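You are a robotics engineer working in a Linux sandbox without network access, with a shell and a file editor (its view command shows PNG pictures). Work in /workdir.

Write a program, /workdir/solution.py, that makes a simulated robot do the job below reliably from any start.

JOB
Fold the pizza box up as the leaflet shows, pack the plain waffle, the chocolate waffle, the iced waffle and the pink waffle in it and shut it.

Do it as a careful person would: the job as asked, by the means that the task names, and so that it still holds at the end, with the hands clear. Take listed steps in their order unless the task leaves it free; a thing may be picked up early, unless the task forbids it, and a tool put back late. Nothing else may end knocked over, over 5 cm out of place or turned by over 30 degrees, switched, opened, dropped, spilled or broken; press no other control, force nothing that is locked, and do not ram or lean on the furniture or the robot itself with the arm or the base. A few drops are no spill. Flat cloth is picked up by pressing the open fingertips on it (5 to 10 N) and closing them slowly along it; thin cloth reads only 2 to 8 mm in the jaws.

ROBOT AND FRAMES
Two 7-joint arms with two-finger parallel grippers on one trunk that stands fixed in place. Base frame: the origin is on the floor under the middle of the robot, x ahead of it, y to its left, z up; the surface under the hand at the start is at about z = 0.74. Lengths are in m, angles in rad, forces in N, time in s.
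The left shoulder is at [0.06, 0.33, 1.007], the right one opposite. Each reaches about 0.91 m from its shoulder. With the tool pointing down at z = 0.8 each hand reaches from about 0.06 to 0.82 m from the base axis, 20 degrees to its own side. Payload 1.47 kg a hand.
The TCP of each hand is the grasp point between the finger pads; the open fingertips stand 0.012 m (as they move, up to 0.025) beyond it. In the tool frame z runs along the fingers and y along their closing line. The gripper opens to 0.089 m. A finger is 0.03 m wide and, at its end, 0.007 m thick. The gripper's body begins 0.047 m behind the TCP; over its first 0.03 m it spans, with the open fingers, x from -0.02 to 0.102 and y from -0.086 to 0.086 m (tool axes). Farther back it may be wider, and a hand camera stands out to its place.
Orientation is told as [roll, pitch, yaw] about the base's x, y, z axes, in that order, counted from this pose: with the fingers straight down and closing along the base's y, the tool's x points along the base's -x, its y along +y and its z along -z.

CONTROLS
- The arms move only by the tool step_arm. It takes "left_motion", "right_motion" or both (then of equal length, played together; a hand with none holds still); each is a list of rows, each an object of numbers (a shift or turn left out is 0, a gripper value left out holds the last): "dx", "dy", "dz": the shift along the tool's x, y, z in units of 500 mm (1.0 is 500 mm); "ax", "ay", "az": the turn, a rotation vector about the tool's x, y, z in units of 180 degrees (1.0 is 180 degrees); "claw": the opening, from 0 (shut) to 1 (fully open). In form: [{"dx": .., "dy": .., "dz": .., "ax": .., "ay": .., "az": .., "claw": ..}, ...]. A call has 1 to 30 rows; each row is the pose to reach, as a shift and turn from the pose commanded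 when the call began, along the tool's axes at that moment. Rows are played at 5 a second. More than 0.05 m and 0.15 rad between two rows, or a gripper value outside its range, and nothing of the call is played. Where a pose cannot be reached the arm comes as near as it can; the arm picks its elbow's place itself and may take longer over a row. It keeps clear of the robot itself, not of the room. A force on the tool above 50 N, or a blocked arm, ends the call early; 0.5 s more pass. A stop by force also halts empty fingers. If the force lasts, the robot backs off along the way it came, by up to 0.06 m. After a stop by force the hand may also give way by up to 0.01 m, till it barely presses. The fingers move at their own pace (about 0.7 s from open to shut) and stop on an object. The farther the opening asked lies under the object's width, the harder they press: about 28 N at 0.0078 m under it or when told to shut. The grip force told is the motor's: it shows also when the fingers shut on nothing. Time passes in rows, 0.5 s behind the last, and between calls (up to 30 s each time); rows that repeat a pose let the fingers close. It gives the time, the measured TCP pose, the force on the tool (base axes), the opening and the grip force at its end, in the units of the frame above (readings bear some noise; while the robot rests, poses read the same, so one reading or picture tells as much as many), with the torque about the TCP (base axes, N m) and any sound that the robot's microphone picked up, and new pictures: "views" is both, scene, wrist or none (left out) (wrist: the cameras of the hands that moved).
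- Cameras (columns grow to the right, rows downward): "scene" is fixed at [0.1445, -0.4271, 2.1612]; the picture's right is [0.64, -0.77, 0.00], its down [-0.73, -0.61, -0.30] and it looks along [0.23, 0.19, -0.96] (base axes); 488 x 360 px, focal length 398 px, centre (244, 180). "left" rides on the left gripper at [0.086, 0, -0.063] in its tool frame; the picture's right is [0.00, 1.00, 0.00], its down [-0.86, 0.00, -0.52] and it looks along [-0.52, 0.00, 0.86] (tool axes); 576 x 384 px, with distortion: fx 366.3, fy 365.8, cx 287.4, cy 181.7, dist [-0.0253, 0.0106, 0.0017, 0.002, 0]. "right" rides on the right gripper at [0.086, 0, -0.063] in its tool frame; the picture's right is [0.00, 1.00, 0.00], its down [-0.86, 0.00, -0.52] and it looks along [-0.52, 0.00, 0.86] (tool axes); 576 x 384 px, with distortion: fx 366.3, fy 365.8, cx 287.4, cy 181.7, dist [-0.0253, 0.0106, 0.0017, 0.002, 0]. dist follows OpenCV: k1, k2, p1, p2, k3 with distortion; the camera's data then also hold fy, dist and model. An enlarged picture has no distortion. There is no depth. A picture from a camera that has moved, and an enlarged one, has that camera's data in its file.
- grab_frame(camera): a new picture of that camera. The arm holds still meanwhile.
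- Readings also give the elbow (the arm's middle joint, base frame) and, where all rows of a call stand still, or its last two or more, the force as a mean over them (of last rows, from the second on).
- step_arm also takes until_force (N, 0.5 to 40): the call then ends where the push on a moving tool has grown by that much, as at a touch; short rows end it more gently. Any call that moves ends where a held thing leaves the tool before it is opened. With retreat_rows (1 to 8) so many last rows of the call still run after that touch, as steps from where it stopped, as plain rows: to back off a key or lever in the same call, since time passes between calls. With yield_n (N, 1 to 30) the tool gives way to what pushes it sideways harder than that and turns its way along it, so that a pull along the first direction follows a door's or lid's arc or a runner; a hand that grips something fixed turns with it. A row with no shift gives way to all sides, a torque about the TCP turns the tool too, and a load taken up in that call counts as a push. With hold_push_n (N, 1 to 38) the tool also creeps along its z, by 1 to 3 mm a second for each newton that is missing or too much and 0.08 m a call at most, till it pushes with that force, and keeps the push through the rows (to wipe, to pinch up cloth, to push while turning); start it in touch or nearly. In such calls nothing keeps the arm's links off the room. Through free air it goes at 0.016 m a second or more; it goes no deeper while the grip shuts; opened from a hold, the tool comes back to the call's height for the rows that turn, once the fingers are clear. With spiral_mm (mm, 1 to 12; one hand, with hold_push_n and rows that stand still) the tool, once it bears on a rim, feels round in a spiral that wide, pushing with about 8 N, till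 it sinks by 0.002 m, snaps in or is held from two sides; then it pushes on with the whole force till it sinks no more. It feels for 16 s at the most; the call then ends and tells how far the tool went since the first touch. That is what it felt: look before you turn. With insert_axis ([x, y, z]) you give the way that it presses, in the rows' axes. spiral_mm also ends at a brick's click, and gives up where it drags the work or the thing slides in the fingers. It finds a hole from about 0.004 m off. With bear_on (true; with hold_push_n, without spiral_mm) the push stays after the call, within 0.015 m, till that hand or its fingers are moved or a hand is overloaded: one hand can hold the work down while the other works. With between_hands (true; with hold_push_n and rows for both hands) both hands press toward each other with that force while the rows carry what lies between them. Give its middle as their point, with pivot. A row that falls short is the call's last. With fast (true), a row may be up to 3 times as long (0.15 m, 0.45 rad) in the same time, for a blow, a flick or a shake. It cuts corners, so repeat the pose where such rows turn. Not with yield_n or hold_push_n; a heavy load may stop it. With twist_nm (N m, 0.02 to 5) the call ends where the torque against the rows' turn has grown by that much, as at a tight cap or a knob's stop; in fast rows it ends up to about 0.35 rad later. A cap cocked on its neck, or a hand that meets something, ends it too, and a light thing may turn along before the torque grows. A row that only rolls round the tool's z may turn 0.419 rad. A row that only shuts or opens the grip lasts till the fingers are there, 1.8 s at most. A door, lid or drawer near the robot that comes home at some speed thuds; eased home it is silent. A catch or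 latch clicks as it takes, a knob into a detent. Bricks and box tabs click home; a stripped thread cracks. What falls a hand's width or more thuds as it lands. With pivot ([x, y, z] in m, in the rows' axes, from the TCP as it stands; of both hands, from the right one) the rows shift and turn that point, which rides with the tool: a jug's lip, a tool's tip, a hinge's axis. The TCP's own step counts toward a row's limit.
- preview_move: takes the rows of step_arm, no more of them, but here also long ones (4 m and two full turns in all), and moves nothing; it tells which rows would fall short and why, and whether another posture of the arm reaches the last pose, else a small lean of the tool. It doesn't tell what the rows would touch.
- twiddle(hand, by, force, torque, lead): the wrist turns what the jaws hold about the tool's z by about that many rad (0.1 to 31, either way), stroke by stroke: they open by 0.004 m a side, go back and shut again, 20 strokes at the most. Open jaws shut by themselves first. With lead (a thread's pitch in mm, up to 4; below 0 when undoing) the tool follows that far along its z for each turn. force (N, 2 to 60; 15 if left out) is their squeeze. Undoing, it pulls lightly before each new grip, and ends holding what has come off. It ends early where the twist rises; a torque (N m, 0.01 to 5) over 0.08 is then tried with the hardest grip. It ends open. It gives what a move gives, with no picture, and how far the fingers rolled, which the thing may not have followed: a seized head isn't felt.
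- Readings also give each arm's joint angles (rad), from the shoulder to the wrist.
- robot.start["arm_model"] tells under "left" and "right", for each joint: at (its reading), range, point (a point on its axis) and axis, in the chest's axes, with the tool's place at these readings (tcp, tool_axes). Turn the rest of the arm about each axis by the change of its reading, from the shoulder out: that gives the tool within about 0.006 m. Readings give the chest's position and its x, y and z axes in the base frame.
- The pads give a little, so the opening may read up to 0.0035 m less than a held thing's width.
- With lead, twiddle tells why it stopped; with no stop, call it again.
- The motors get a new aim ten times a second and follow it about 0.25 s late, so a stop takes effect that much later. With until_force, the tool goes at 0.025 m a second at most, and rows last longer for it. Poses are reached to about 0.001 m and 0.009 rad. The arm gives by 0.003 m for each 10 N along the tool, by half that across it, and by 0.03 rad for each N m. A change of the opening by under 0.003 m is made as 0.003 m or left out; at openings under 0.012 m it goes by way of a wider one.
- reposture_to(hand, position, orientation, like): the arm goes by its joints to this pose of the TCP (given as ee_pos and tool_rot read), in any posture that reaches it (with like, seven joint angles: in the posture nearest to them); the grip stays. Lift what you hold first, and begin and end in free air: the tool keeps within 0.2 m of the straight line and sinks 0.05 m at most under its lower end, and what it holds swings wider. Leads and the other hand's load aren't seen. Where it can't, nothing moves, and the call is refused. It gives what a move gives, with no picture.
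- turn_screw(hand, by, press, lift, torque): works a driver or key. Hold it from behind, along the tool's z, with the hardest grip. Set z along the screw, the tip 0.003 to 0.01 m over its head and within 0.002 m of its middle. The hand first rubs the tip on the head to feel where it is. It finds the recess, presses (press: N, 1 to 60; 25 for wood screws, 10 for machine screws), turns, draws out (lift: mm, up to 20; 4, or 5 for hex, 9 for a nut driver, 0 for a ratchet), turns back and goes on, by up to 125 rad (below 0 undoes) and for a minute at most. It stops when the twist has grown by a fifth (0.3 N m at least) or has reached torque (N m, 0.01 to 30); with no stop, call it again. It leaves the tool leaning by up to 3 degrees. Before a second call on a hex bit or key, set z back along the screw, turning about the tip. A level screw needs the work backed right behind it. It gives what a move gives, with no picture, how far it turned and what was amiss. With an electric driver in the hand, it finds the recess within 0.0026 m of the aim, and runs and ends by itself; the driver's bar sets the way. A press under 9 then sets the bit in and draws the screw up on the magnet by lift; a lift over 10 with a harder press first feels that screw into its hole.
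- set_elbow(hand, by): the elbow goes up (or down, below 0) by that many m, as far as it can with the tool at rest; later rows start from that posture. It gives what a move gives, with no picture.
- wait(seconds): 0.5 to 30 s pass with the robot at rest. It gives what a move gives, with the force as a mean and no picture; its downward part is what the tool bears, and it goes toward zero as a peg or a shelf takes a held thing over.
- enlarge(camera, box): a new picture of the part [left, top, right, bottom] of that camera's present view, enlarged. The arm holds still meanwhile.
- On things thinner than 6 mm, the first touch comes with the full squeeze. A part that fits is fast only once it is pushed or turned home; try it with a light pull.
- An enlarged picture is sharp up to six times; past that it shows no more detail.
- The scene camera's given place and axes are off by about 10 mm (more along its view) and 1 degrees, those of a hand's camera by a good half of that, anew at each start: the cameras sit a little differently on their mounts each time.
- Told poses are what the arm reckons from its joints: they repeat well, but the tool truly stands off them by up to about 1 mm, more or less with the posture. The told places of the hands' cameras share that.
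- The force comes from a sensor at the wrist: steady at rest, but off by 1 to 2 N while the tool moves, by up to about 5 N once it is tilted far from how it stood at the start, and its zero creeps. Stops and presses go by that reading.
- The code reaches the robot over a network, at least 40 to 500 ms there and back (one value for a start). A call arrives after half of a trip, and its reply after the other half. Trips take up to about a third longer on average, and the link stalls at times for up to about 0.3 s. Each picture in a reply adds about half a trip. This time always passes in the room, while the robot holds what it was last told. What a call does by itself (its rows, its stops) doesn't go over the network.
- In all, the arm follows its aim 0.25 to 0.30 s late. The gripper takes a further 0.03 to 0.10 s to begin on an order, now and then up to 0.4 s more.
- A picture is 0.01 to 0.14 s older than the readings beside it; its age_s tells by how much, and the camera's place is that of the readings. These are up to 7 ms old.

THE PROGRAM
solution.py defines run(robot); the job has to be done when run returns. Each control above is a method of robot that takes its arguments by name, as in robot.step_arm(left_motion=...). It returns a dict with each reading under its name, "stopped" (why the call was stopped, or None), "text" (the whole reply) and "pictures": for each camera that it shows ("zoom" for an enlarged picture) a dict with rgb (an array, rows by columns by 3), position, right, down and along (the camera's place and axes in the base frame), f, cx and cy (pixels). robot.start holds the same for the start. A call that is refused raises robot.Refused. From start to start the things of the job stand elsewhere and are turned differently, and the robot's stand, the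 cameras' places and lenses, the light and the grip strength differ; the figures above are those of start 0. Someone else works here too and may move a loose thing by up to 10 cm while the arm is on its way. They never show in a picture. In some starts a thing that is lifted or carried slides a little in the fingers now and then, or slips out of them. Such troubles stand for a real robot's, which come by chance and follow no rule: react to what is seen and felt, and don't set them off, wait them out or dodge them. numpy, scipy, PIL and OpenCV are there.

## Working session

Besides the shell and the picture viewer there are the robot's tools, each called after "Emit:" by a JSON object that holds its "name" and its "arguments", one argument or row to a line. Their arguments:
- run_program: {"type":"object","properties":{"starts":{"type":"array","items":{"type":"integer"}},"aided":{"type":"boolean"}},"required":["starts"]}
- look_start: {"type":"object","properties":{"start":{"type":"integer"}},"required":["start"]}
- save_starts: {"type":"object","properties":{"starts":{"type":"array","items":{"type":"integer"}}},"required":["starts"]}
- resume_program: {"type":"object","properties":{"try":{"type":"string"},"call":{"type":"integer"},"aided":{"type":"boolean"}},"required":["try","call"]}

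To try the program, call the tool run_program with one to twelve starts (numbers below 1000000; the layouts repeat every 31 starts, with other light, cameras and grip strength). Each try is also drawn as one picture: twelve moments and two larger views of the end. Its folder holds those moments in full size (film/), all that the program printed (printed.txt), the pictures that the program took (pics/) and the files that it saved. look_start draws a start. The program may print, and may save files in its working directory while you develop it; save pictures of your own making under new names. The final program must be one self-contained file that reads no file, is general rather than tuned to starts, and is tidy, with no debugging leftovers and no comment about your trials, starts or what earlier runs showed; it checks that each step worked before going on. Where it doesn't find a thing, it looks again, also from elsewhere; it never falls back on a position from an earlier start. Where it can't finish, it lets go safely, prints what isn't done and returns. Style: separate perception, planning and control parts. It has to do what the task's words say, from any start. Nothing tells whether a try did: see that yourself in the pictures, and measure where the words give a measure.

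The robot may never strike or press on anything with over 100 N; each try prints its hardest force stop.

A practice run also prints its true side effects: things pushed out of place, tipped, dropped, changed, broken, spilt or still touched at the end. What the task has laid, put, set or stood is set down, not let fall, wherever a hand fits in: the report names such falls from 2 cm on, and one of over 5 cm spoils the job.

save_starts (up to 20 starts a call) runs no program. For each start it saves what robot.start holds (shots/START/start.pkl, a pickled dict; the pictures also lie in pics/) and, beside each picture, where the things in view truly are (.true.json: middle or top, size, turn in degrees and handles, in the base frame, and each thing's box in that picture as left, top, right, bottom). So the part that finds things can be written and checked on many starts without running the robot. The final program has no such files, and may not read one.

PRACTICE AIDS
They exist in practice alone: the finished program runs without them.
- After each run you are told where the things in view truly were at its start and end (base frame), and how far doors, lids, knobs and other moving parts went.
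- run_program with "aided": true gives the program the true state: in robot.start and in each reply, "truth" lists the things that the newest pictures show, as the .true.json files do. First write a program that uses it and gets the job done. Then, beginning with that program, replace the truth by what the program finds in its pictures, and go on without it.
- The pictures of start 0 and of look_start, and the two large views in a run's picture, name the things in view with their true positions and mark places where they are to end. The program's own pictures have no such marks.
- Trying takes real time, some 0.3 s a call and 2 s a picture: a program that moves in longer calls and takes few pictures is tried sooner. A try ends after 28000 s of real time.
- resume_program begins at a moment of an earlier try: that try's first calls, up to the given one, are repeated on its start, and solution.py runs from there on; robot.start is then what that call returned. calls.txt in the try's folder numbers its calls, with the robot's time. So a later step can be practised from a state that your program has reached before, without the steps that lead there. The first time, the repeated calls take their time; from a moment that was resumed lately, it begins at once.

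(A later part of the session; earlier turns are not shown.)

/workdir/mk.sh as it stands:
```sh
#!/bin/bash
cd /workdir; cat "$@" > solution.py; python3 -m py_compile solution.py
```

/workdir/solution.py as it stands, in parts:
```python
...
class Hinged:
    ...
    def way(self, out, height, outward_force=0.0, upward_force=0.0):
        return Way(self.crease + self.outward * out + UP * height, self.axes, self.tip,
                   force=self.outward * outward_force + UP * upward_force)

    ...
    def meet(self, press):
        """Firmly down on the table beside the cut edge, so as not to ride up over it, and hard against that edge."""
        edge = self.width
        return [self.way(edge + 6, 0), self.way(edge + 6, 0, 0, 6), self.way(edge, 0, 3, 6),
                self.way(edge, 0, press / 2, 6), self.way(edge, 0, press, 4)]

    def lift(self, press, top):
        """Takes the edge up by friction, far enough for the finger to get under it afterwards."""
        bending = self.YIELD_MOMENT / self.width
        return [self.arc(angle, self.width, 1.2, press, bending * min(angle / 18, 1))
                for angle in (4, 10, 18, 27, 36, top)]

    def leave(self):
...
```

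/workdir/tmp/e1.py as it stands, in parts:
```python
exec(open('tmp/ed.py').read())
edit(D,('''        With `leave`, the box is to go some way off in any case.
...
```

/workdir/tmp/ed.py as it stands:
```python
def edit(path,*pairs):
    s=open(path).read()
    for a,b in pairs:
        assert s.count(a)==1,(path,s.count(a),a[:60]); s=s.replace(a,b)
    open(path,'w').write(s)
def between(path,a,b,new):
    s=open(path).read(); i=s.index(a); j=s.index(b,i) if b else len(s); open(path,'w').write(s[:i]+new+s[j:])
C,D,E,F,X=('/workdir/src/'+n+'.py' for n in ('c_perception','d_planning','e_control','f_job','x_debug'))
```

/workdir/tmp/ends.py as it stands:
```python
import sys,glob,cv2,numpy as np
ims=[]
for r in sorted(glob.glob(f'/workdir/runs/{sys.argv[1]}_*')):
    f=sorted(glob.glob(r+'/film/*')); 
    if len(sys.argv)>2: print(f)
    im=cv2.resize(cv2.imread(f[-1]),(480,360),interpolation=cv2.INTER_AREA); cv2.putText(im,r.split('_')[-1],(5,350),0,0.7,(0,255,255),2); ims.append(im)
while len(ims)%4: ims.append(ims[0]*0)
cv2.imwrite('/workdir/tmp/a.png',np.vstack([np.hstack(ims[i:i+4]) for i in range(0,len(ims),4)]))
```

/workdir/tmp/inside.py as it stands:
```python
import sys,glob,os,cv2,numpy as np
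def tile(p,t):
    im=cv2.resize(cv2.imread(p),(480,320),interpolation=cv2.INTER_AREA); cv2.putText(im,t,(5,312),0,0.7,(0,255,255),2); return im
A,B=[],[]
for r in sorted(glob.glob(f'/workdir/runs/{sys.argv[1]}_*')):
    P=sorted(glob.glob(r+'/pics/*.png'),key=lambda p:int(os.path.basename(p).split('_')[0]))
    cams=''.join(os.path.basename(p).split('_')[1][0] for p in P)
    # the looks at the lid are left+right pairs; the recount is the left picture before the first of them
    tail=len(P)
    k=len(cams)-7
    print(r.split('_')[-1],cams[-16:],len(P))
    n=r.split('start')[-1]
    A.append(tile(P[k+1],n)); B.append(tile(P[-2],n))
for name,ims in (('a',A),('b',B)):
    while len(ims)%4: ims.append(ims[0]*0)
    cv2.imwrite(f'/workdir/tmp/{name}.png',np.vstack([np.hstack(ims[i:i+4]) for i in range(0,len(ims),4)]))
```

```bash
cd /workdir && cp tmp/final_112.py solution.py; cat runs/117_*/log.txt | grep -v note | sort -s -k1,1 | cut -c1-130
```

```text
A met tip [-164.48   24.43   -0.8 ] F [-13.4  -1.5   4.9]
A met tip [-164.61   25.13   -0.7 ] F [-13.3  -1.1   8.3]
A met tip [-164.54   25.12   -0.9 ] F [-13.2  -3.5   7.9]
A met tip [-164.56   25.1    -0.9 ] F [-13.8  -3.5   5.1]
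A met tip [-164.54   25.52   -0.9 ] F [-13.3  -3.9   4.8]
A met tip [-164.82   26.15   -0.6 ] F [-11.7  -1.3   3.1]
A met tip [-164.44   26.17   -0.9 ] F [-16.   -3.4   7. ]
A met tip [-164.25   26.14   -0.9 ] F [-13.5  -3.1   4.4]
A met tip [-164.49   26.67   -0.8 ] F [-13.6  -3.4   8.2]
A met tip [-164.79   26.46   -0.9 ] F [-18.4  -4.5  12.7]
A met tip [-164.57   27.62   -1.  ] F [-16.8  -3.5  10.8]
A met tip [-164.39   27.8    -0.9 ] F [-16.5  -1.3  10.1]
A met tip [-163.92   27.81   -0.9 ] F [-13.5  -1.2   7.9]
A met tip [-163.88   28.25   -0.8 ] F [-13.6  -1.5   8.3]
B met tip [-164.61   24.41   -1.  ] F [-13.7  -3.7   4.8]
B met tip [-164.72   24.54   -0.8 ] F [-13.6  -1.6   8.1]
B met tip [-164.66   25.28   -0.9 ] F [-13.8  -1.3   7. ]
B met tip [-164.58   25.3    -0.7 ] F [-16.7  -1.3   7.2]
B met tip [-164.29   25.84   -0.8 ] F [-14.7  -0.7   5.2]
B met tip [-164.64   25.74   -0.9 ] F [-13.6  -4.3   8.3]
B met tip [-164.74   25.89   -0.9 ] F [-16.2  -3.6   7.6]
B met tip [-164.68   26.38   -0.8 ] F [-16.2  -4.   10.6]
B met tip [-164.49   27.02   -1.1 ] F [-17.7  -2.2  11.9]
B met tip [-164.68   26.69   -0.9 ] F [-19.   -3.9  12.8]
B met tip [-164.37   27.14   -0.9 ] F [-16.1  -3.9  10.2]
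B STOPPED in row 6  tip [-164.4    28.33   -0.6 ] F [-1.2 -1.   2.3]
B met tip [-164.     27.42   -0.8 ] F [-13.8  -3.8   8.2]
B met tip [-164.16   27.5    -0.8 ] F [-13.   -3.8   6.7]
C met tip [-164.59   24.61   -0.7 ] F [-17.1  -1.6   7.4]
C met tip [-164.71   25.28   -0.8 ] F [-13.7  -0.3   4.1]
C met tip [-164.78   25.26   -0.7 ] F [-11.1  -0.9   2. ]
C met tip [-164.75   25.18   -0.8 ] F [-15.7  -2.8   5.8]
C met tip [-164.44   25.62   -0.7 ] F [-14.4  -1.7   4.8]
C met tip [-164.5   25.9   -0.7] F [-13.8  -3.1   5. ]
C met tip [-164.39   26.25   -0.8 ] F [-15.8  -2.5   6.6]
C met tip [-164.6    26.91   -0.7 ] F [-14.4  -1.3   4.6]
C met tip [-164.64   26.78   -0.9 ] F [-16.2  -1.6   9.3]
C met tip [-164.6    26.97   -1.  ] F [-20.6  -4.4  14.6]
C met tip [-164.44   27.4    -0.9 ] F [-21.1  -4.6  15. ]
C met tip [-164.13   27.18   -0.7 ] F [-10.8  -3.2   5.2]
C met tip [-163.89   27.61   -1.1 ] F [-13.6  -3.4   7.7]
C met tip [-163.77   27.85   -0.6 ] F [-13.7  -3.6   8.4]
Counter({'B': 1})
end 552.9 
```

```bash
cd /workdir && cp -r src tmp/src_1925 && python3 - <<'EOF'
exec(open('tmp/ed.py').read())
edit(D,('''        """Firmly down on the table beside the cut edge, so as not to ride up over it, and hard against that edge."""
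        edge = self.width
        return [self.way(edge + 6, 0), self.way(edge + 6, 0, 0, 6), self.way(edge, 0, 3, 6),
                self.way(edge, 0, press / 2, 6), self.way(edge, 0, press, 4)]
''','''        """Firmly down on the table beside the cut edge, so as not to ride up over it, and hard against that edge.

        On the near side, where the arm may be tightly folded, the finger slides lightly and bears down at the edge.
        """
        edge = self.width
        if self.outward[0] < 0:
            nearing = [self.way(edge, 0, 0, 1), self.way(edge, 0, 0, 6)]
        else:
            nearing = [self.way(edge + 6, 0, 0, 6), self.way(edge, 0, 3, 6)]
        return [self.way(edge + 6, 0), *nearing, self.way(edge, 0, press / 2, 6), self.way(edge, 0, press, 4)]
'''))
EOF
./mk.sh src/[a-f]_*.py; diff tmp/final_112.py solution.py; awk 'length>120' solution.py | wc -l; cp solution.py tmp/final_118.py
```

```text
962c962,965
<         """Firmly down on the table beside the cut edge, so as not to ride up over it, and hard against that edge."""
---
>         """Firmly down on the table beside the cut edge, so as not to ride up over it, and hard against that edge.
> 
>         On the near side, where the arm may be tightly folded, the finger slides lightly and bears down at the edge.
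>         """
964,965c967,971
<         return [self.way(edge + 6, 0), self.way(edge + 6, 0, 0, 6), self.way(edge, 0, 3, 6),
<                 self.way(edge, 0, press / 2, 6), self.way(edge, 0, press, 4)]
---
>         if self.outward[0] < 0:
>             nearing = [self.way(edge, 0, 0, 1), self.way(edge, 0, 0, 6)]
>         else:
>             nearing = [self.way(edge + 6, 0, 0, 6), self.way(edge, 0, 3, 6)]
>         return [self.way(edge + 6, 0), *nearing, self.way(edge, 0, press / 2, 6), self.way(edge, 0, press, 4)]
0
```

Emit:
{"name": "run_program", "arguments": {
  "starts": [1272,1298,1271,1273,1275,1276,1278,1280,1281,1293,1296,1299]
}}

```text
start 1272: the program ran to its end; ended at 938 s after 418 calls; force stops 0; side effects: none; picture: runs/118_start1272/film.png
truly, at the start (base frame, m): pizza box middle [0.472, -0.236, 0.741], turned -166.0 degrees; plain waffle middle [0.605, 0.126, 0.757], turned 36.0 degrees; pizza box inside top [0.472, -0.237, 0.743], turned -166.0 degrees; chocolate waffle middle [0.531, 0.078, 0.757], turned 31.0 degrees; iced waffle middle [0.537, 0.23, 0.757], turned 29.0 degrees; pink waffle middle [0.463, 0.182, 0.757], turned 35.0 degrees; waffle board middle [0.534, 0.154, 0.744], turned 33.0 degrees; pizza box front wall middle [0.441, -0.108, 0.741], turned to -0.0 degrees (shut 90.0, open 0.0); pizza box right side middle [0.35, -0.265, 0.741], turned to 0.0 degrees (shut 90.0, open 0.0); pizza box wall top middle [0.434, -0.082, 0.741], turned to 0.0 degrees (shut 90.0, open 0.0); pizza box right front ear middle [0.318, -0.137, 0.741], turned to -0.0 degrees (shut 90.0, open 0.0); pizza box inner wall middle [0.428, -0.056, 0.741], turned to 0.0 degrees (shut 90.0, open 0.0); pizza box left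 side middle [0.594, -0.206, 0.741], turned to 0.0 degrees (shut 90.0, open 0.0); pizza box back wall middle [0.503, -0.363, 0.741], turned to -0.0 degrees (shut 90.0, open 0.0); pizza box left front ear middle [0.562, -0.077, 0.741], turned to -0.0 degrees (shut 90.0, open 0.0); pizza box right back ear middle [0.381, -0.392, 0.741], turned to 0.0 degrees (shut 90.0, open 0.0)
truly, at the end (base frame, m): pizza box inside top [0.386, -0.119, 0.743], turned -173.0 degrees; pizza box back wall middle [0.399, -0.224, 0.766], turned to 87.4 degrees (shut 90.0, open 0.0); pizza box leaflet middle [0.783, -0.3, 0.873], turned -79.0 degrees; pizza box lid middle [0.386, -0.124, 0.789], turned to 92.7 degrees (shut 90.0, open 0.0)
truly, parts that move: pizza box front wall turns from 90 (shut) to 0 (open) degrees: -0 at the start, -0 to 90.8 on the way, 89.4 at the end; pizza box right side turns from 90 (shut) to 0 (open) degrees: 0 at the start, 0 to 161.3 on the way, 89.7 at the end; pizza box wall top turns from 90 (shut) to 0 (open) degrees: 0 at the start, 0 to 96.8 on the way, 91.6 at the end; pizza box right front ear turns from 90 (shut) to 0 (open) degrees: -0 at the start, -78.9 to 165.8 on the way, 89.6 at the end; pizza box inner wall turns from 90 (shut) to 0 (open) degrees: 0 at the start, 0 to 107.9 on the way, 87.6 at the end; pizza box left side turns from 90 (shut) to 0 (open) degrees: 0 at the start, 0 to 161.3 on the way, 90.2 at the end; pizza box back wall turns from 90 (shut) to 0 (open) degrees: -0 at the start, -0 to 90.5 on the way, 87.4 at the end; pizza box left front ear turns from 90 (shut) to 0 (open) degrees: -0 at the start, -78.9 to 164.7 on the way, 89.6 at the end
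done: the box is folded, packed and shut

start 1298: the program ran to its end; ended at 1192 s after 485 calls; force stops 0; side effects: none; picture: runs/118_start1298/film.png
truly, at the start (base frame, m): pizza box middle [0.426, -0.229, 0.741], turned -173.0 degrees; plain waffle middle [0.554, 0.193, 0.757], turned 113.0 degrees; pizza box inside top [0.426, -0.231, 0.743], turned -173.0 degrees; chocolate waffle middle [0.585, 0.111, 0.757], turned 108.0 degrees; iced waffle middle [0.437, 0.15, 0.757], turned 106.0 degrees; pink waffle middle [0.467, 0.067, 0.757], turned 112.0 degrees; waffle board middle [0.511, 0.13, 0.744], turned 110.0 degrees; pizza box front wall middle [0.411, -0.099, 0.741], turned to -0.0 degrees (shut 90.0, open 0.0); pizza box wall top middle [0.408, -0.072, 0.741], turned to 0.0 degrees (shut 90.0, open 0.0); pizza box left side middle [0.551, -0.215, 0.741], turned to 0.0 degrees (shut 90.0, open 0.0); pizza box right side middle [0.301, -0.243, 0.741], turned to 0.0 degrees (shut 90.0, open 0.0); pizza box inner wall middle [0.405, -0.045, 0.741], turned to 0.0 degrees (shut 90.0, open 0.0); pizza box left front ear middle [0.535, -0.083, 0.741], turned to -0.0 degrees (shut 90.0, open 0.0); pizza box right front ear middle [0.286, -0.112, 0.741], turned to -0.0 degrees (shut 90.0, open 0.0); pizza box back wall middle [0.441, -0.359, 0.741], turned to -0.0 degrees (shut 90.0, open 0.0); pizza box left back ear middle [0.565, -0.344, 0.741], turned to 0.0 degrees (shut 90.0, open 0.0)
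truly, at the end (base frame, m): pizza box inside top [0.406, -0.157, 0.743], turned -166.0 degrees; pizza box back wall middle [0.432, -0.26, 0.766], turned to 87.5 degrees (shut 90.0, open 0.0); pizza box lid middle [0.408, -0.162, 0.788], turned to 93.6 degrees (shut 90.0, open 0.0); pizza box leaflet middle [0.793, -0.348, 0.873], turned -80.0 degrees; pizza box right lid wing middle [0.315, -0.183, 0.769], turned to 96.5 degrees (shut 90.0, open 0.0); pizza box right side middle [0.307, -0.18, 0.766], turned to 89.7 degrees (shut 90.0, open 0.0); pizza box left lid wing middle [0.498, -0.137, 0.769], turned to 98.2 degrees (shut 90.0, open 0.0)
truly, parts that move: pizza box front wall turns from 90 (shut) to 0 (open) degrees: -0 at the start, -0 to 90.8 on the way, 89.4 at the end; pizza box wall top turns from 90 (shut) to 0 (open) degrees: 0 at the start, 0 to 96.8 on the way, 91.2 at the end; pizza box left side turns from 90 (shut) to 0 (open) degrees: 0 at the start, 0 to 161.3 on the way, 90.3 at the end; pizza box right side turns from 90 (shut) to 0 (open) degrees: 0 at the start, 0 to 160.9 on the way, 89.7 at the end; pizza box inner wall turns from 90 (shut) to 0 (open) degrees: 0 at the start, 0 to 108.2 on the way, 88 at the end; pizza box left front ear turns from 90 (shut) to 0 (open) degrees: -0 at the start, -78.9 to 166.5 on the way, 89.6 at the end; pizza box right front ear turns from 90 (shut) to 0 (open) degrees: -0 at the start, -77.9 to 164.8 on the way, 89.6 at the end; pizza box back wall turns from 90 (shut) to 0 (open) degrees: -0 at the start, -0.3 to 90.5 on the way, 87.5 at the end
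trying again: the chocolate waffle isn't held by its middle
trying again: the chocolate waffle isn't held by its middle
done: the box is folded, packed and shut

start 1271: the program ran to its end; ended at 882 s after 390 calls; force stops 0; side effects: none; picture: runs/118_start1271/film.png
truly, at the start (base frame, m): pizza box middle [0.458, -0.267, 0.741], turned 155.0 degrees; plain waffle middle [0.629, 0.235, 0.757], turned 160.0 degrees; pizza box inside top [0.458, -0.268, 0.743], turned 155.0 degrees; chocolate waffle middle [0.71, 0.2, 0.757], turned 155.0 degrees; iced waffle middle [0.58, 0.12, 0.757], turned 153.0 degrees; pink waffle middle [0.661, 0.085, 0.757], turned 159.0 degrees; pizza box right front ear middle [0.4, -0.094, 0.741], turned to -0.0 degrees (shut 90.0, open 0.0); pizza box front wall middle [0.513, -0.148, 0.741], turned to -0.0 degrees (shut 90.0, open 0.0); pizza box right side middle [0.344, -0.214, 0.741], turned to 0.0 degrees (shut 90.0, open 0.0); waffle board middle [0.645, 0.16, 0.744], turned 157.0 degrees; pizza box wall top middle [0.525, -0.123, 0.741], turned to 0.0 degrees (shut 90.0, open 0.0); pizza box inner wall middle [0.536, -0.099, 0.741], turned to 0.0 degrees (shut 90.0, open 0.0); pizza box left front ear middle [0.628, -0.2, 0.741], turned to -0.0 degrees (shut 90.0, open 0.0); pizza box left side middle [0.572, -0.32, 0.741], turned to 0.0 degrees (shut 90.0, open 0.0); pizza box right back ear middle [0.29, -0.332, 0.741], turned to 0.0 degrees (shut 90.0, open 0.0); pizza box back wall middle [0.403, -0.385, 0.741], turned to -0.0 degrees (shut 90.0, open 0.0)
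truly, at the end (base frame, m): pizza box middle [0.402, -0.059, 0.741], turned -172.0 degrees; pizza box inside top [0.403, -0.061, 0.743], turned -172.0 degrees; pizza box back wall middle [0.417, -0.166, 0.766], turned to 87.4 degrees (shut 90.0, open 0.0); pizza box left back ear middle [0.49, -0.152, 0.766], turned to 89.4 degrees (shut 90.0, open 0.0)
truly, parts that move: pizza box right front ear turns from 90 (shut) to 0 (open) degrees: -0 at the start, -78.9 to 165.4 on the way, 89.6 at the end; pizza box front wall turns from 90 (shut) to 0 (open) degrees: -0 at the start, -0 to 90.8 on the way, 89.4 at the end; pizza box right side turns from 90 (shut) to 0 (open) degrees: 0 at the start, 0 to 161.3 on the way, 90.1 at the end; pizza box wall top turns from 90 (shut) to 0 (open) degrees: 0 at the start, 0 to 96.1 on the way, 90.5 at the end; pizza box inner wall turns from 90 (shut) to 0 (open) degrees: 0 at the start, 0 to 108 on the way, 88.6 at the end; pizza box left front ear turns from 90 (shut) to 0 (open) degrees: -0 at the start, -78.9 to 166.1 on the way, 89.6 at the end; pizza box left side turns from 90 (shut) to 0 (open) degrees: 0 at the start, 0 to 161.3 on the way, 89.7 at the end; pizza box right back ear turns from 90 (shut) to 0 (open) degrees: 0 at the start, -78.9 to 170.8 on the way, 89.4 at the end
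done: the box is folded, packed and shut

start 1273: the program ran to its end; ended at 913 s after 386 calls; force stops 0; side effects: none; picture: runs/118_start1273/film.png
truly, at the start (base frame, m): pizza box middle [0.555, -0.076, 0.741], turned 176.0 degrees; plain waffle middle [0.663, 0.303, 0.757], turned 93.0 degrees; pizza box inside top [0.555, -0.077, 0.743], turned 176.0 degrees; chocolate waffle middle [0.663, 0.215, 0.757], turned 88.0 degrees; iced waffle middle [0.538, 0.303, 0.757], turned 86.0 degrees; pink waffle middle [0.538, 0.215, 0.757], turned 92.0 degrees; pizza box right side middle [0.43, -0.068, 0.741], turned to 0.0 degrees (shut 90.0, open 0.0); pizza box right front ear middle [0.438, 0.064, 0.741], turned to -0.0 degrees (shut 90.0, open 0.0); waffle board middle [0.6, 0.259, 0.744], turned 90.0 degrees; pizza box right back ear middle [0.422, -0.198, 0.741], turned to 0.0 degrees (shut 90.0, open 0.0); pizza box front wall middle [0.564, 0.055, 0.741], turned to -0.0 degrees (shut 90.0, open 0.0); pizza box wall top middle [0.565, 0.082, 0.741], turned to 0.0 degrees (shut 90.0, open 0.0); pizza box inner wall middle [0.567, 0.109, 0.741], turned to 0.0 degrees (shut 90.0, open 0.0); pizza box back wall middle [0.547, -0.206, 0.741], turned to -0.0 degrees (shut 90.0, open 0.0); pizza box left side middle [0.681, -0.084, 0.741], turned to 0.0 degrees (shut 90.0, open 0.0)
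truly, at the end (base frame, m): pizza box middle [0.484, -0.079, 0.741], turned -180.0 degrees; pizza box inside top [0.484, -0.081, 0.743], turned -180.0 degrees; pizza box back wall middle [0.484, -0.187, 0.766], turned to 87.4 degrees (shut 90.0, open 0.0); waffle board middle [0.6, 0.259, 0.744], turned 90.0 degrees; pizza box left back ear middle [0.559, -0.182, 0.766], turned to 89.4 degrees (shut 90.0, open 0.0)
truly, parts that move: pizza box right side turns from 90 (shut) to 0 (open) degrees: 0 at the start, 0 to 161.2 on the way, 90.2 at the end; pizza box right front ear turns from 90 (shut) to 0 (open) degrees: -0 at the start, -78.8 to 165.3 on the way, 89.6 at the end; pizza box right back ear turns from 90 (shut) to 0 (open) degrees: 0 at the start, -78.8 to 171.3 on the way, 89.4 at the end; pizza box front wall turns from 90 (shut) to 0 (open) degrees: -0 at the start, -0 to 90.7 on the way, 89.4 at the end; pizza box wall top turns from 90 (shut) to 0 (open) degrees: 0 at the start, 0 to 96.7 on the way, 90.9 at the end; pizza box inner wall turns from 90 (shut) to 0 (open) degrees: 0 at the start, 0 to 108 on the way, 88.2 at the end; pizza box back wall turns from 90 (shut) to 0 (open) degrees: -0 at the start, -0 to 90.5 on the way, 87.4 at the end; pizza box left side turns from 90 (shut) to 0 (open) degrees: 0 at the start, 0 to 161.4 on the way, 89.8 at the end
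done: the box is folded, packed and shut

start 1275: the program ran to its end; ended at 1026 s after 427 calls; force stops 0; side effects: none; picture: runs/118_start1275/film.png
truly, at the start (base frame, m): pizza box middle [0.553, -0.24, 0.741], turned 165.0 degrees; plain waffle middle [0.534, 0.178, 0.757], turned -120.0 degrees; pizza box inside top [0.553, -0.242, 0.743], turned 165.0 degrees; chocolate waffle middle [0.582, 0.252, 0.757], turned -125.0 degrees; iced waffle middle [0.639, 0.11, 0.757], turned -127.0 degrees; pink waffle middle [0.687, 0.184, 0.757], turned -121.0 degrees; pizza box right side middle [0.432, -0.209, 0.741], turned to 0.0 degrees (shut 90.0, open 0.0); pizza box right back ear middle [0.399, -0.335, 0.741], turned to 0.0 degrees (shut 90.0, open 0.0); waffle board middle [0.61, 0.181, 0.744], turned -123.0 degrees; pizza box right front ear middle [0.465, -0.08, 0.741], turned to -0.0 degrees (shut 90.0, open 0.0); pizza box back wall middle [0.52, -0.367, 0.741], turned to -0.0 degrees (shut 90.0, open 0.0); pizza box front wall middle [0.586, -0.114, 0.741], turned to -0.0 degrees (shut 90.0, open 0.0); pizza box wall top middle [0.593, -0.087, 0.741], turned to 0.0 degrees (shut 90.0, open 0.0); pizza box inner wall middle [0.6, -0.061, 0.741], turned to 0.0 degrees (shut 90.0, open 0.0); pizza box left side middle [0.675, -0.272, 0.741], turned to 0.0 degrees (shut 90.0, open 0.0); pizza box right lid wing middle [0.376, -0.462, 0.741], turned to 0.0 degrees (shut 90.0, open 0.0)
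truly, at the end (base frame, m): pizza box middle [0.42, -0.017, 0.741], turned -173.0 degrees; pizza box inside top [0.42, -0.019, 0.743], turned -173.0 degrees
truly, parts that move: pizza box right side turns from 90 (shut) to 0 (open) degrees: 0 at the start, 0 to 161.3 on the way, 90.2 at the end; pizza box right back ear turns from 90 (shut) to 0 (open) degrees: 0 at the start, -78.9 to 170.1 on the way, 89.4 at the end; pizza box right front ear turns from 90 (shut) to 0 (open) degrees: -0 at the start, -78.9 to 164.7 on the way, 89.6 at the end; pizza box back wall turns from 90 (shut) to 0 (open) degrees: -0 at the start, -0 to 90.5 on the way, 87.4 at the end; pizza box front wall turns from 90 (shut) to 0 (open) degrees: -0 at the start, -0 to 90.7 on the way, 89.4 at the end; pizza box wall top turns from 90 (shut) to 0 (open) degrees: 0 at the start, 0 to 96.8 on the way, 90.2 at the end; pizza box inner wall turns from 90 (shut) to 0 (open) degrees: 0 at the start, 0 to 108.4 on the way, 89 at the end; pizza box left side turns from 90 (shut) to 0 (open) degrees: 0 at the start, 0 to 161.3 on the way, 89.8 at the end
done: the box is folded, packed and shut

start 1276: the program ran to its end; ended at 899 s after 411 calls; force stops 0; side effects: none; picture: runs/118_start1276/film.png
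truly, at the start (base frame, m): pizza box middle [0.61, -0.138, 0.741], turned 175.0 degrees; plain waffle middle [0.86, 0.246, 0.757], turned 26.0 degrees; pizza box inside top [0.609, -0.14, 0.743], turned 175.0 degrees; chocolate waffle middle [0.779, 0.211, 0.757], turned 21.0 degrees; iced waffle middle [0.81, 0.361, 0.757], turned 19.0 degrees; pink waffle middle [0.73, 0.326, 0.757], turned 25.0 degrees; pizza box right side middle [0.484, -0.127, 0.741], turned to 0.0 degrees (shut 90.0, open 0.0); pizza box right back ear middle [0.473, -0.256, 0.741], turned to 0.0 degrees (shut 90.0, open 0.0); pizza box right front ear middle [0.496, 0.005, 0.741], turned to -0.0 degrees (shut 90.0, open 0.0); pizza box back wall middle [0.598, -0.268, 0.741], turned to -0.0 degrees (shut 90.0, open 0.0); pizza box front wall middle [0.621, -0.008, 0.741], turned to -0.0 degrees (shut 90.0, open 0.0); pizza box wall top middle [0.624, 0.02, 0.741], turned to 0.0 degrees (shut 90.0, open 0.0); pizza box right lid wing middle [0.471, -0.386, 0.741], turned to 0.0 degrees (shut 90.0, open 0.0); pizza box inner wall middle [0.626, 0.046, 0.741], turned to 0.0 degrees (shut 90.0, open 0.0); pizza box left side middle [0.735, -0.149, 0.741], turned to 0.0 degrees (shut 90.0, open 0.0); pizza box lid middle [0.587, -0.393, 0.741], turned to 0.0 degrees (shut 90.0, open 0.0)
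truly, at the end (base frame, m): pizza box middle [0.555, -0.014, 0.741], turned -180.0 degrees; pizza box inside top [0.555, -0.015, 0.743], turned -180.0 degrees
truly, parts that move: pizza box right side turns from 90 (shut) to 0 (open) degrees: 0 at the start, 0 to 161.4 on the way, 89.8 at the end; pizza box right back ear turns from 90 (shut) to 0 (open) degrees: 0 at the start, -78.9 to 168.1 on the way, 89.4 at the end; pizza box right front ear turns from 90 (shut) to 0 (open) degrees: -0 at the start, -78.9 to 162.1 on the way, 89.6 at the end; pizza box back wall turns from 90 (shut) to 0 (open) degrees: -0 at the start, -0.5 to 90.5 on the way, 87.4 at the end; pizza box front wall turns from 90 (shut) to 0 (open) degrees: -0 at the start, -0 to 90.9 on the way, 89.4 at the end; pizza box wall top turns from 90 (shut) to 0 (open) degrees: 0 at the start, 0 to 96.6 on the way, 90.4 at the end; pizza box right lid wing turns from 90 (shut) to 0 (open) degrees: 0 at the start, -0.2 to 172 on the way, 95.8 at the end; pizza box inner wall turns from 90 (shut) to 0 (open) degrees: 0 at the start, 0 to 108.5 on the way, 88.7 at the end
done: the box is folded, packed and shut

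start 1278: the program ran to its end; ended at 840 s after 379 calls; force stops 0; side effects: none; picture: runs/118_start1278/film.png
truly, at the start (base frame, m): pizza box middle [0.562, -0.055, 0.741], turned 168.0 degrees; plain waffle middle [0.658, 0.388, 0.757], turned 79.0 degrees; pizza box inside top [0.561, -0.057, 0.743], turned 168.0 degrees; chocolate waffle middle [0.638, 0.303, 0.757], turned 74.0 degrees; iced waffle middle [0.537, 0.418, 0.757], turned 72.0 degrees; pink waffle middle [0.516, 0.332, 0.757], turned 78.0 degrees; pizza box right side middle [0.439, -0.028, 0.741], turned to 0.0 degrees (shut 90.0, open 0.0); pizza box right back ear middle [0.411, -0.156, 0.741], turned to 0.0 degrees (shut 90.0, open 0.0); pizza box back wall middle [0.534, -0.183, 0.741], turned to -0.0 degrees (shut 90.0, open 0.0); pizza box right front ear middle [0.468, 0.101, 0.741], turned to -0.0 degrees (shut 90.0, open 0.0); pizza box front wall middle [0.59, 0.072, 0.741], turned to -0.0 degrees (shut 90.0, open 0.0); waffle board middle [0.587, 0.36, 0.744], turned 76.0 degrees; pizza box wall top middle [0.596, 0.099, 0.741], turned to 0.0 degrees (shut 90.0, open 0.0); pizza box left side middle [0.684, -0.082, 0.741], turned to 0.0 degrees (shut 90.0, open 0.0); pizza box inner wall middle [0.602, 0.125, 0.741], turned to 0.0 degrees (shut 90.0, open 0.0); pizza box right lid wing middle [0.393, -0.284, 0.741], turned to 0.0 degrees (shut 90.0, open 0.0)
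truly, at the end (base frame, m): pizza box middle [0.468, -0.017, 0.741], turned -180.0 degrees; pizza box inside top [0.468, -0.019, 0.743], turned -180.0 degrees; waffle board middle [0.587, 0.36, 0.744], turned 76.0 degrees
truly, parts that move: pizza box right side turns from 90 (shut) to 0 (open) degrees: 0 at the start, 0 to 161.4 on the way, 89.7 at the end; pizza box right back ear turns from 90 (shut) to 0 (open) degrees: 0 at the start, -78.9 to 170.6 on the way, 89.4 at the end; pizza box back wall turns from 90 (shut) to 0 (open) degrees: -0 at the start, -0.1 to 90.5 on the way, 87.4 at the end; pizza box right front ear turns from 90 (shut) to 0 (open) degrees: -0 at the start, -78.9 to 164.5 on the way, 89.6 at the end; pizza box front wall turns from 90 (shut) to 0 (open) degrees: -0 at the start, -0.1 to 90.7 on the way, 89.4 at the end; pizza box wall top turns from 90 (shut) to 0 (open) degrees: 0 at the start, 0 to 96.4 on the way, 90.1 at the end; pizza box left side turns from 90 (shut) to 0 (open) degrees: 0 at the start, 0 to 161.3 on the way, 89.8 at the end; pizza box inner wall turns from 90 (shut) to 0 (open) degrees: 0 at the start, 0 to 107.8 on the way, 89 at the end
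done: the box is folded, packed and shut

start 1280: the program ran to its end; ended at 1259 s after 537 calls; force stops 0; side effects: none; picture: runs/118_start1280/film.png
truly, at the start (base frame, m): pizza box middle [0.61, -0.249, 0.741], turned -175.0 degrees; plain waffle middle [0.855, 0.036, 0.757], turned -14.0 degrees; pizza box inside top [0.61, -0.251, 0.743], turned -175.0 degrees; chocolate waffle middle [0.771, 0.062, 0.757], turned -19.0 degrees; iced waffle middle [0.892, 0.156, 0.757], turned -21.0 degrees; pink waffle middle [0.808, 0.182, 0.757], turned -15.0 degrees; pizza box right front ear middle [0.473, -0.128, 0.741], turned to -0.0 degrees (shut 90.0, open 0.0); pizza box right side middle [0.484, -0.26, 0.741], turned to 0.0 degrees (shut 90.0, open 0.0); pizza box front wall middle [0.598, -0.119, 0.741], turned to -0.0 degrees (shut 90.0, open 0.0); pizza box wall top middle [0.596, -0.092, 0.741], turned to 0.0 degrees (shut 90.0, open 0.0); pizza box inner wall middle [0.594, -0.065, 0.741], turned to 0.0 degrees (shut 90.0, open 0.0); pizza box right back ear middle [0.496, -0.39, 0.741], turned to 0.0 degrees (shut 90.0, open 0.0); pizza box back wall middle [0.621, -0.38, 0.741], turned to -0.0 degrees (shut 90.0, open 0.0)
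truly, at the end (base frame, m): pizza box middle [0.535, -0.015, 0.741], turned -180.0 degrees; pizza box inside top [0.535, -0.017, 0.743], turned -180.0 degrees
truly, parts that move: pizza box right front ear turns from 90 (shut) to 0 (open) degrees: -0 at the start, -78.9 to 162.8 on the way, 89.6 at the end; pizza box right side turns from 90 (shut) to 0 (open) degrees: 0 at the start, 0 to 161.3 on the way, 90.1 at the end; pizza box front wall turns from 90 (shut) to 0 (open) degrees: -0 at the start, -0 to 91.1 on the way, 89.4 at the end; pizza box wall top turns from 90 (shut) to 0 (open) degrees: 0 at the start, 0 to 96.8 on the way, 90.9 at the end; pizza box inner wall turns from 90 (shut) to 0 (open) degrees: 0 at the start, 0 to 108.2 on the way, 88.3 at the end; pizza box right back ear turns from 90 (shut) to 0 (open) degrees: 0 at the start, -78.9 to 169.7 on the way, 89.4 at the end; pizza box back wall turns from 90 (shut) to 0 (open) degrees: -0 at the start, -0.2 to 90.5 on the way, 87.4 at the end; pizza box right lid wing turns from 90 (shut) to 0 (open) degrees: 0 at the start, 0 to 172 on the way, 96.4 at the end
trying again: the chocolate waffle isn't in the fingers
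trying again: the chocolate waffle isn't where it was
trying again: the chocolate waffle isn't where it was
trying again: the chocolate waffle isn't where it was
done: the box is folded, packed and shut

start 1281: the program ran to its end; ended at 974 s after 377 calls; force stops 0; side effects: none; picture: runs/118_start1281/film.png
truly, at the start (base frame, m): pizza box middle [0.565, -0.108, 0.741], turned -177.0 degrees; plain waffle middle [0.585, 0.347, 0.757], turned 157.0 degrees; pizza box inside top [0.566, -0.11, 0.743], turned -177.0 degrees; chocolate waffle middle [0.664, 0.308, 0.757], turned 152.0 degrees; iced waffle middle [0.53, 0.235, 0.757], turned 150.0 degrees; pink waffle middle [0.608, 0.196, 0.757], turned 156.0 degrees; pizza box right side middle [0.44, -0.114, 0.741], turned to 0.0 degrees (shut 90.0, open 0.0); pizza box right front ear middle [0.434, 0.018, 0.741], turned to -0.0 degrees (shut 90.0, open 0.0); pizza box front wall middle [0.56, 0.022, 0.741], turned to -0.0 degrees (shut 90.0, open 0.0); pizza box wall top middle [0.559, 0.05, 0.741], turned to 0.0 degrees (shut 90.0, open 0.0); pizza box right back ear middle [0.446, -0.244, 0.741], turned to 0.0 degrees (shut 90.0, open 0.0); pizza box inner wall middle [0.557, 0.076, 0.741], turned to 0.0 degrees (shut 90.0, open 0.0); waffle board middle [0.597, 0.272, 0.744], turned 154.0 degrees; pizza box back wall middle [0.571, -0.239, 0.741], turned to -0.0 degrees (shut 90.0, open 0.0); pizza box left side middle [0.691, -0.103, 0.741], turned to 0.0 degrees (shut 90.0, open 0.0); pizza box left front ear middle [0.685, 0.029, 0.741], turned to -0.0 degrees (shut 90.0, open 0.0)
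truly, at the end (base frame, m): pizza box middle [0.536, -0.035, 0.741], turned -180.0 degrees; pizza box inside top [0.536, -0.036, 0.743], turned -180.0 degrees; waffle board middle [0.597, 0.272, 0.744], turned 154.0 degrees; pizza box back wall middle [0.536, -0.142, 0.766], turned to 87.4 degrees (shut 90.0, open 0.0)
truly, parts that move: pizza box right side turns from 90 (shut) to 0 (open) degrees: 0 at the start, 0 to 161.4 on the way, 90 at the end; pizza box right front ear turns from 90 (shut) to 0 (open) degrees: -0 at the start, -78.9 to 164.1 on the way, 89.6 at the end; pizza box front wall turns from 90 (shut) to 0 (open) degrees: -0 at the start, -0 to 90.9 on the way, 89.4 at the end; pizza box wall top turns from 90 (shut) to 0 (open) degrees: 0 at the start, 0 to 96.7 on the way, 90.8 at the end; pizza box right back ear turns from 90 (shut) to 0 (open) degrees: 0 at the start, -78.9 to 170.4 on the way, 89.4 at the end; pizza box inner wall turns from 90 (shut) to 0 (open) degrees: 0 at the start, 0 to 108 on the way, 88.4 at the end; pizza box back wall turns from 90 (shut) to 0 (open) degrees: -0 at the start, -0.2 to 90.5 on the way, 87.4 at the end; pizza box left side turns from 90 (shut) to 0 (open) degrees: 0 at the start, 0 to 161.4 on the way, 89.9 at the end
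done: the box is folded, packed and shut

start 1293: the program ran to its end; ended at 898 s after 370 calls; force stops 0; side effects: none; picture: runs/118_start1293/film.png
truly, at the start (base frame, m): pizza box middle [0.625, -0.095, 0.741], turned 175.0 degrees; plain waffle middle [0.737, 0.298, 0.757], turned 70.0 degrees; pizza box inside top [0.624, -0.096, 0.743], turned 175.0 degrees; chocolate waffle middle [0.702, 0.217, 0.757], turned 65.0 degrees; iced waffle middle [0.623, 0.347, 0.757], turned 63.0 degrees; pink waffle middle [0.587, 0.267, 0.757], turned 69.0 degrees; pizza box right side middle [0.499, -0.084, 0.741], turned to 0.0 degrees (shut 90.0, open 0.0); pizza box right back ear middle [0.489, -0.214, 0.741], turned to 0.0 degrees (shut 90.0, open 0.0); pizza box right front ear middle [0.51, 0.048, 0.741], turned to -0.0 degrees (shut 90.0, open 0.0); pizza box back wall middle [0.614, -0.225, 0.741], turned to -0.0 degrees (shut 90.0, open 0.0); pizza box right lid wing middle [0.488, -0.344, 0.741], turned to 0.0 degrees (shut 90.0, open 0.0); pizza box front wall middle [0.635, 0.036, 0.741], turned to -0.0 degrees (shut 90.0, open 0.0); pizza box lid middle [0.604, -0.35, 0.741], turned to 0.0 degrees (shut 90.0, open 0.0); pizza box wall top middle [0.637, 0.063, 0.741], turned to 0.0 degrees (shut 90.0, open 0.0); pizza box inner wall middle [0.64, 0.09, 0.741], turned to 0.0 degrees (shut 90.0, open 0.0); pizza box left side middle [0.75, -0.105, 0.741], turned to 0.0 degrees (shut 90.0, open 0.0)
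truly, at the end (base frame, m): pizza box middle [0.473, -0.017, 0.741], turned -166.0 degrees; pizza box inside top [0.474, -0.018, 0.743], turned -166.0 degrees; waffle board middle [0.662, 0.282, 0.744], turned 67.0 degrees
truly, parts that move: pizza box right side turns from 90 (shut) to 0 (open) degrees: 0 at the start, 0 to 161.1 on the way, 89.8 at the end; pizza box right back ear turns from 90 (shut) to 0 (open) degrees: 0 at the start, -78.6 to 167.9 on the way, 89.4 at the end; pizza box right front ear turns from 90 (shut) to 0 (open) degrees: -0 at the start, -78.6 to 163.9 on the way, 89.6 at the end; pizza box back wall turns from 90 (shut) to 0 (open) degrees: -0 at the start, -0 to 90.5 on the way, 87.4 at the end; pizza box right lid wing turns from 90 (shut) to 0 (open) degrees: 0 at the start, 0 to 172 on the way, 96.6 at the end; pizza box front wall turns from 90 (shut) to 0 (open) degrees: -0 at the start, -0 to 90.8 on the way, 89.4 at the end; pizza box lid turns from 90 (shut) to 0 (open) degrees: 0 at the start, -2 to 92.4 on the way, 92.4 at the end; pizza box wall top turns from 90 (shut) to 0 (open) degrees: 0 at the start, 0 to 96.6 on the way, 89.8 at the end
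done: the box is folded, packed and shut

start 1296: the program ran to its end; ended at 890 s after 376 calls; force stops 0; side effects: none; picture: runs/118_start1296/film.png
truly, at the start (base frame, m): pizza box middle [0.639, -0.135, 0.741], turned 164.0 degrees; plain waffle middle [0.606, 0.344, 0.757], turned 162.0 degrees; pizza box inside top [0.639, -0.136, 0.743], turned 164.0 degrees; chocolate waffle middle [0.688, 0.312, 0.757], turned 157.0 degrees; iced waffle middle [0.561, 0.228, 0.757], turned 155.0 degrees; pink waffle middle [0.643, 0.196, 0.757], turned 161.0 degrees; pizza box right back ear middle [0.482, -0.224, 0.741], turned to 0.0 degrees (shut 90.0, open 0.0); pizza box right side middle [0.519, -0.099, 0.741], turned to 0.0 degrees (shut 90.0, open 0.0); waffle board middle [0.624, 0.27, 0.744], turned 159.0 degrees; pizza box back wall middle [0.603, -0.26, 0.741], turned to -0.0 degrees (shut 90.0, open 0.0); pizza box right lid wing middle [0.455, -0.351, 0.741], turned to 0.0 degrees (shut 90.0, open 0.0); pizza box right front ear middle [0.556, 0.028, 0.741], turned to -0.0 degrees (shut 90.0, open 0.0); pizza box lid middle [0.567, -0.381, 0.741], turned to 0.0 degrees (shut 90.0, open 0.0); pizza box front wall middle [0.676, -0.009, 0.741], turned to -0.0 degrees (shut 90.0, open 0.0); pizza box wall top middle [0.684, 0.017, 0.741], turned to 0.0 degrees (shut 90.0, open 0.0); pizza box inner wall middle [0.691, 0.043, 0.741], turned to 0.0 degrees (shut 90.0, open 0.0)
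truly, at the end (base frame, m): pizza box inside top [0.503, -0.019, 0.743], turned -173.0 degrees; waffle board middle [0.624, 0.27, 0.744], turned 159.0 degrees
truly, parts that move: pizza box right back ear turns from 90 (shut) to 0 (open) degrees: 0 at the start, -78.9 to 168.5 on the way, 89.4 at the end; pizza box right side turns from 90 (shut) to 0 (open) degrees: 0 at the start, 0 to 161.2 on the way, 90.1 at the end; pizza box back wall turns from 90 (shut) to 0 (open) degrees: -0 at the start, -0 to 90.5 on the way, 87.4 at the end; pizza box right lid wing turns from 90 (shut) to 0 (open) degrees: 0 at the start, 0 to 172 on the way, 96.4 at the end; pizza box right front ear turns from 90 (shut) to 0 (open) degrees: -0 at the start, -78.9 to 164.7 on the way, 89.6 at the end; pizza box lid turns from 90 (shut) to 0 (open) degrees: 0 at the start, -1.9 to 92.8 on the way, 92.8 at the end; pizza box front wall turns from 90 (shut) to 0 (open) degrees: -0 at the start, -0 to 91 on the way, 89.4 at the end; pizza box wall top turns from 90 (shut) to 0 (open) degrees: 0 at the start, 0 to 96.7 on the way, 90.6 at the end
done: the box is folded, packed and shut

start 1299: the program ran to its end; ended at 831 s after 386 calls; force stops 0; side effects: none; picture: runs/118_start1299/film.png
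truly, at the start (base frame, m): pizza box middle [0.624, -0.274, 0.741], turned 180.0 degrees; plain waffle middle [0.631, 0.097, 0.757], turned -88.0 degrees; pizza box inside top [0.624, -0.276, 0.743], turned 180.0 degrees; chocolate waffle middle [0.633, 0.185, 0.757], turned -93.0 degrees; iced waffle middle [0.756, 0.094, 0.757], turned -95.0 degrees; pink waffle middle [0.758, 0.182, 0.757], turned -89.0 degrees; pizza box right front ear middle [0.499, -0.141, 0.741], turned to -0.0 degrees (shut 90.0, open 0.0); pizza box right side middle [0.499, -0.274, 0.741], turned to 0.0 degrees (shut 90.0, open 0.0); pizza box front wall middle [0.624, -0.143, 0.741], turned to -0.0 degrees (shut 90.0, open 0.0); pizza box wall top middle [0.624, -0.116, 0.741], turned to 0.0 degrees (shut 90.0, open 0.0); pizza box inner wall middle [0.624, -0.089, 0.741], turned to 0.0 degrees (shut 90.0, open 0.0); pizza box right back ear middle [0.499, -0.404, 0.741], turned to 0.0 degrees (shut 90.0, open 0.0); pizza box back wall middle [0.624, -0.405, 0.741], turned to -0.0 degrees (shut 90.0, open 0.0); pizza box left front ear middle [0.75, -0.141, 0.741], turned to -0.0 degrees (shut 90.0, open 0.0)
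truly, at the end (base frame, m): pizza box inside top [0.503, -0.1, 0.743], turned -172.0 degrees; pizza box back wall middle [0.518, -0.205, 0.766], turned to 87.5 degrees (shut 90.0, open 0.0)
truly, parts that move: pizza box right front ear turns from 90 (shut) to 0 (open) degrees: -0 at the start, -78.9 to 164.9 on the way, 89.6 at the end; pizza box right side turns from 90 (shut) to 0 (open) degrees: 0 at the start, 0 to 161.2 on the way, 89.9 at the end; pizza box front wall turns from 90 (shut) to 0 (open) degrees: -0 at the start, -0 to 91 on the way, 89.4 at the end; pizza box wall top turns from 90 (shut) to 0 (open) degrees: 0 at the start, 0 to 96.7 on the way, 91.2 at the end; pizza box inner wall turns from 90 (shut) to 0 (open) degrees: 0 at the start, 0 to 108.4 on the way, 88 at the end; pizza box right back ear turns from 90 (shut) to 0 (open) degrees: 0 at the start, -78.9 to 170 on the way, 89.4 at the end; pizza box back wall turns from 90 (shut) to 0 (open) degrees: -0 at the start, -0 to 90.5 on the way, 87.5 at the end; pizza box left front ear turns from 90 (shut) to 0 (open) degrees: -0 at the start, -78.9 to 165.8 on the way, 89.6 at the end
done: the box is folded, packed and shut
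```

```bash
cd /workdir && python3 tmp/ends.py 118 && cp tmp/a.png tmp/ends118.png && python3 tmp/inside.py 118 >/dev/null && python3 -c "
import cv2,numpy as np
a=cv2.imread('tmp/a.png');b=cv2.imread('tmp/b.png')
cv2.imwrite('tmp/both118.png',cv2.resize(np.vstack([a,b]),None,fx=0.8,fy=0.8,interpolation=cv2.INTER_AREA))"; ls runs/118_start1280/pics/*.png | xargs -n1 basename | sort -n | tail -75 | tr '\n' ' '
```

```text
364_right.png 366_left.png 371_left.png 377_right.png 378_right.png 382_left.png 384_left.png 386_left.png 388_left.png 390_left.png 393_right.png 395_left.png 400_right.png 401_right.png 404_left.png 406_left.png 408_left.png 410_left.png 412_left.png 415_right.png 417_left.png 422_right.png 423_right.png 426_left.png 428_left.png 430_left.png 432_left.png 434_left.png 436_left.png 439_right.png 441_left.png 446_right.png 447_right.png 450_left.png 452_left.png 454_left.png 456_left.png 458_left.png 460_left.png 463_right.png 465_left.png 472_left.png 475_right.png 480_left.png 482_right.png 484_left.png 488_left.png 491_right.png 497_left.png 499_right.png 501_left.png 505_left.png 508_right.png 513_left.png 515_right.png 517_left.png 521_left.png 525_right.png 530_left.png 532_right.png 534_left.png 538_left.png 541_right.png 546_left.png 548_right.png 550_left.png 554_left.png 558_right.png 563_left.png 566_left.png 568_left.png 569_right.png 571_right.png 589_left.png 590_right.png 
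```

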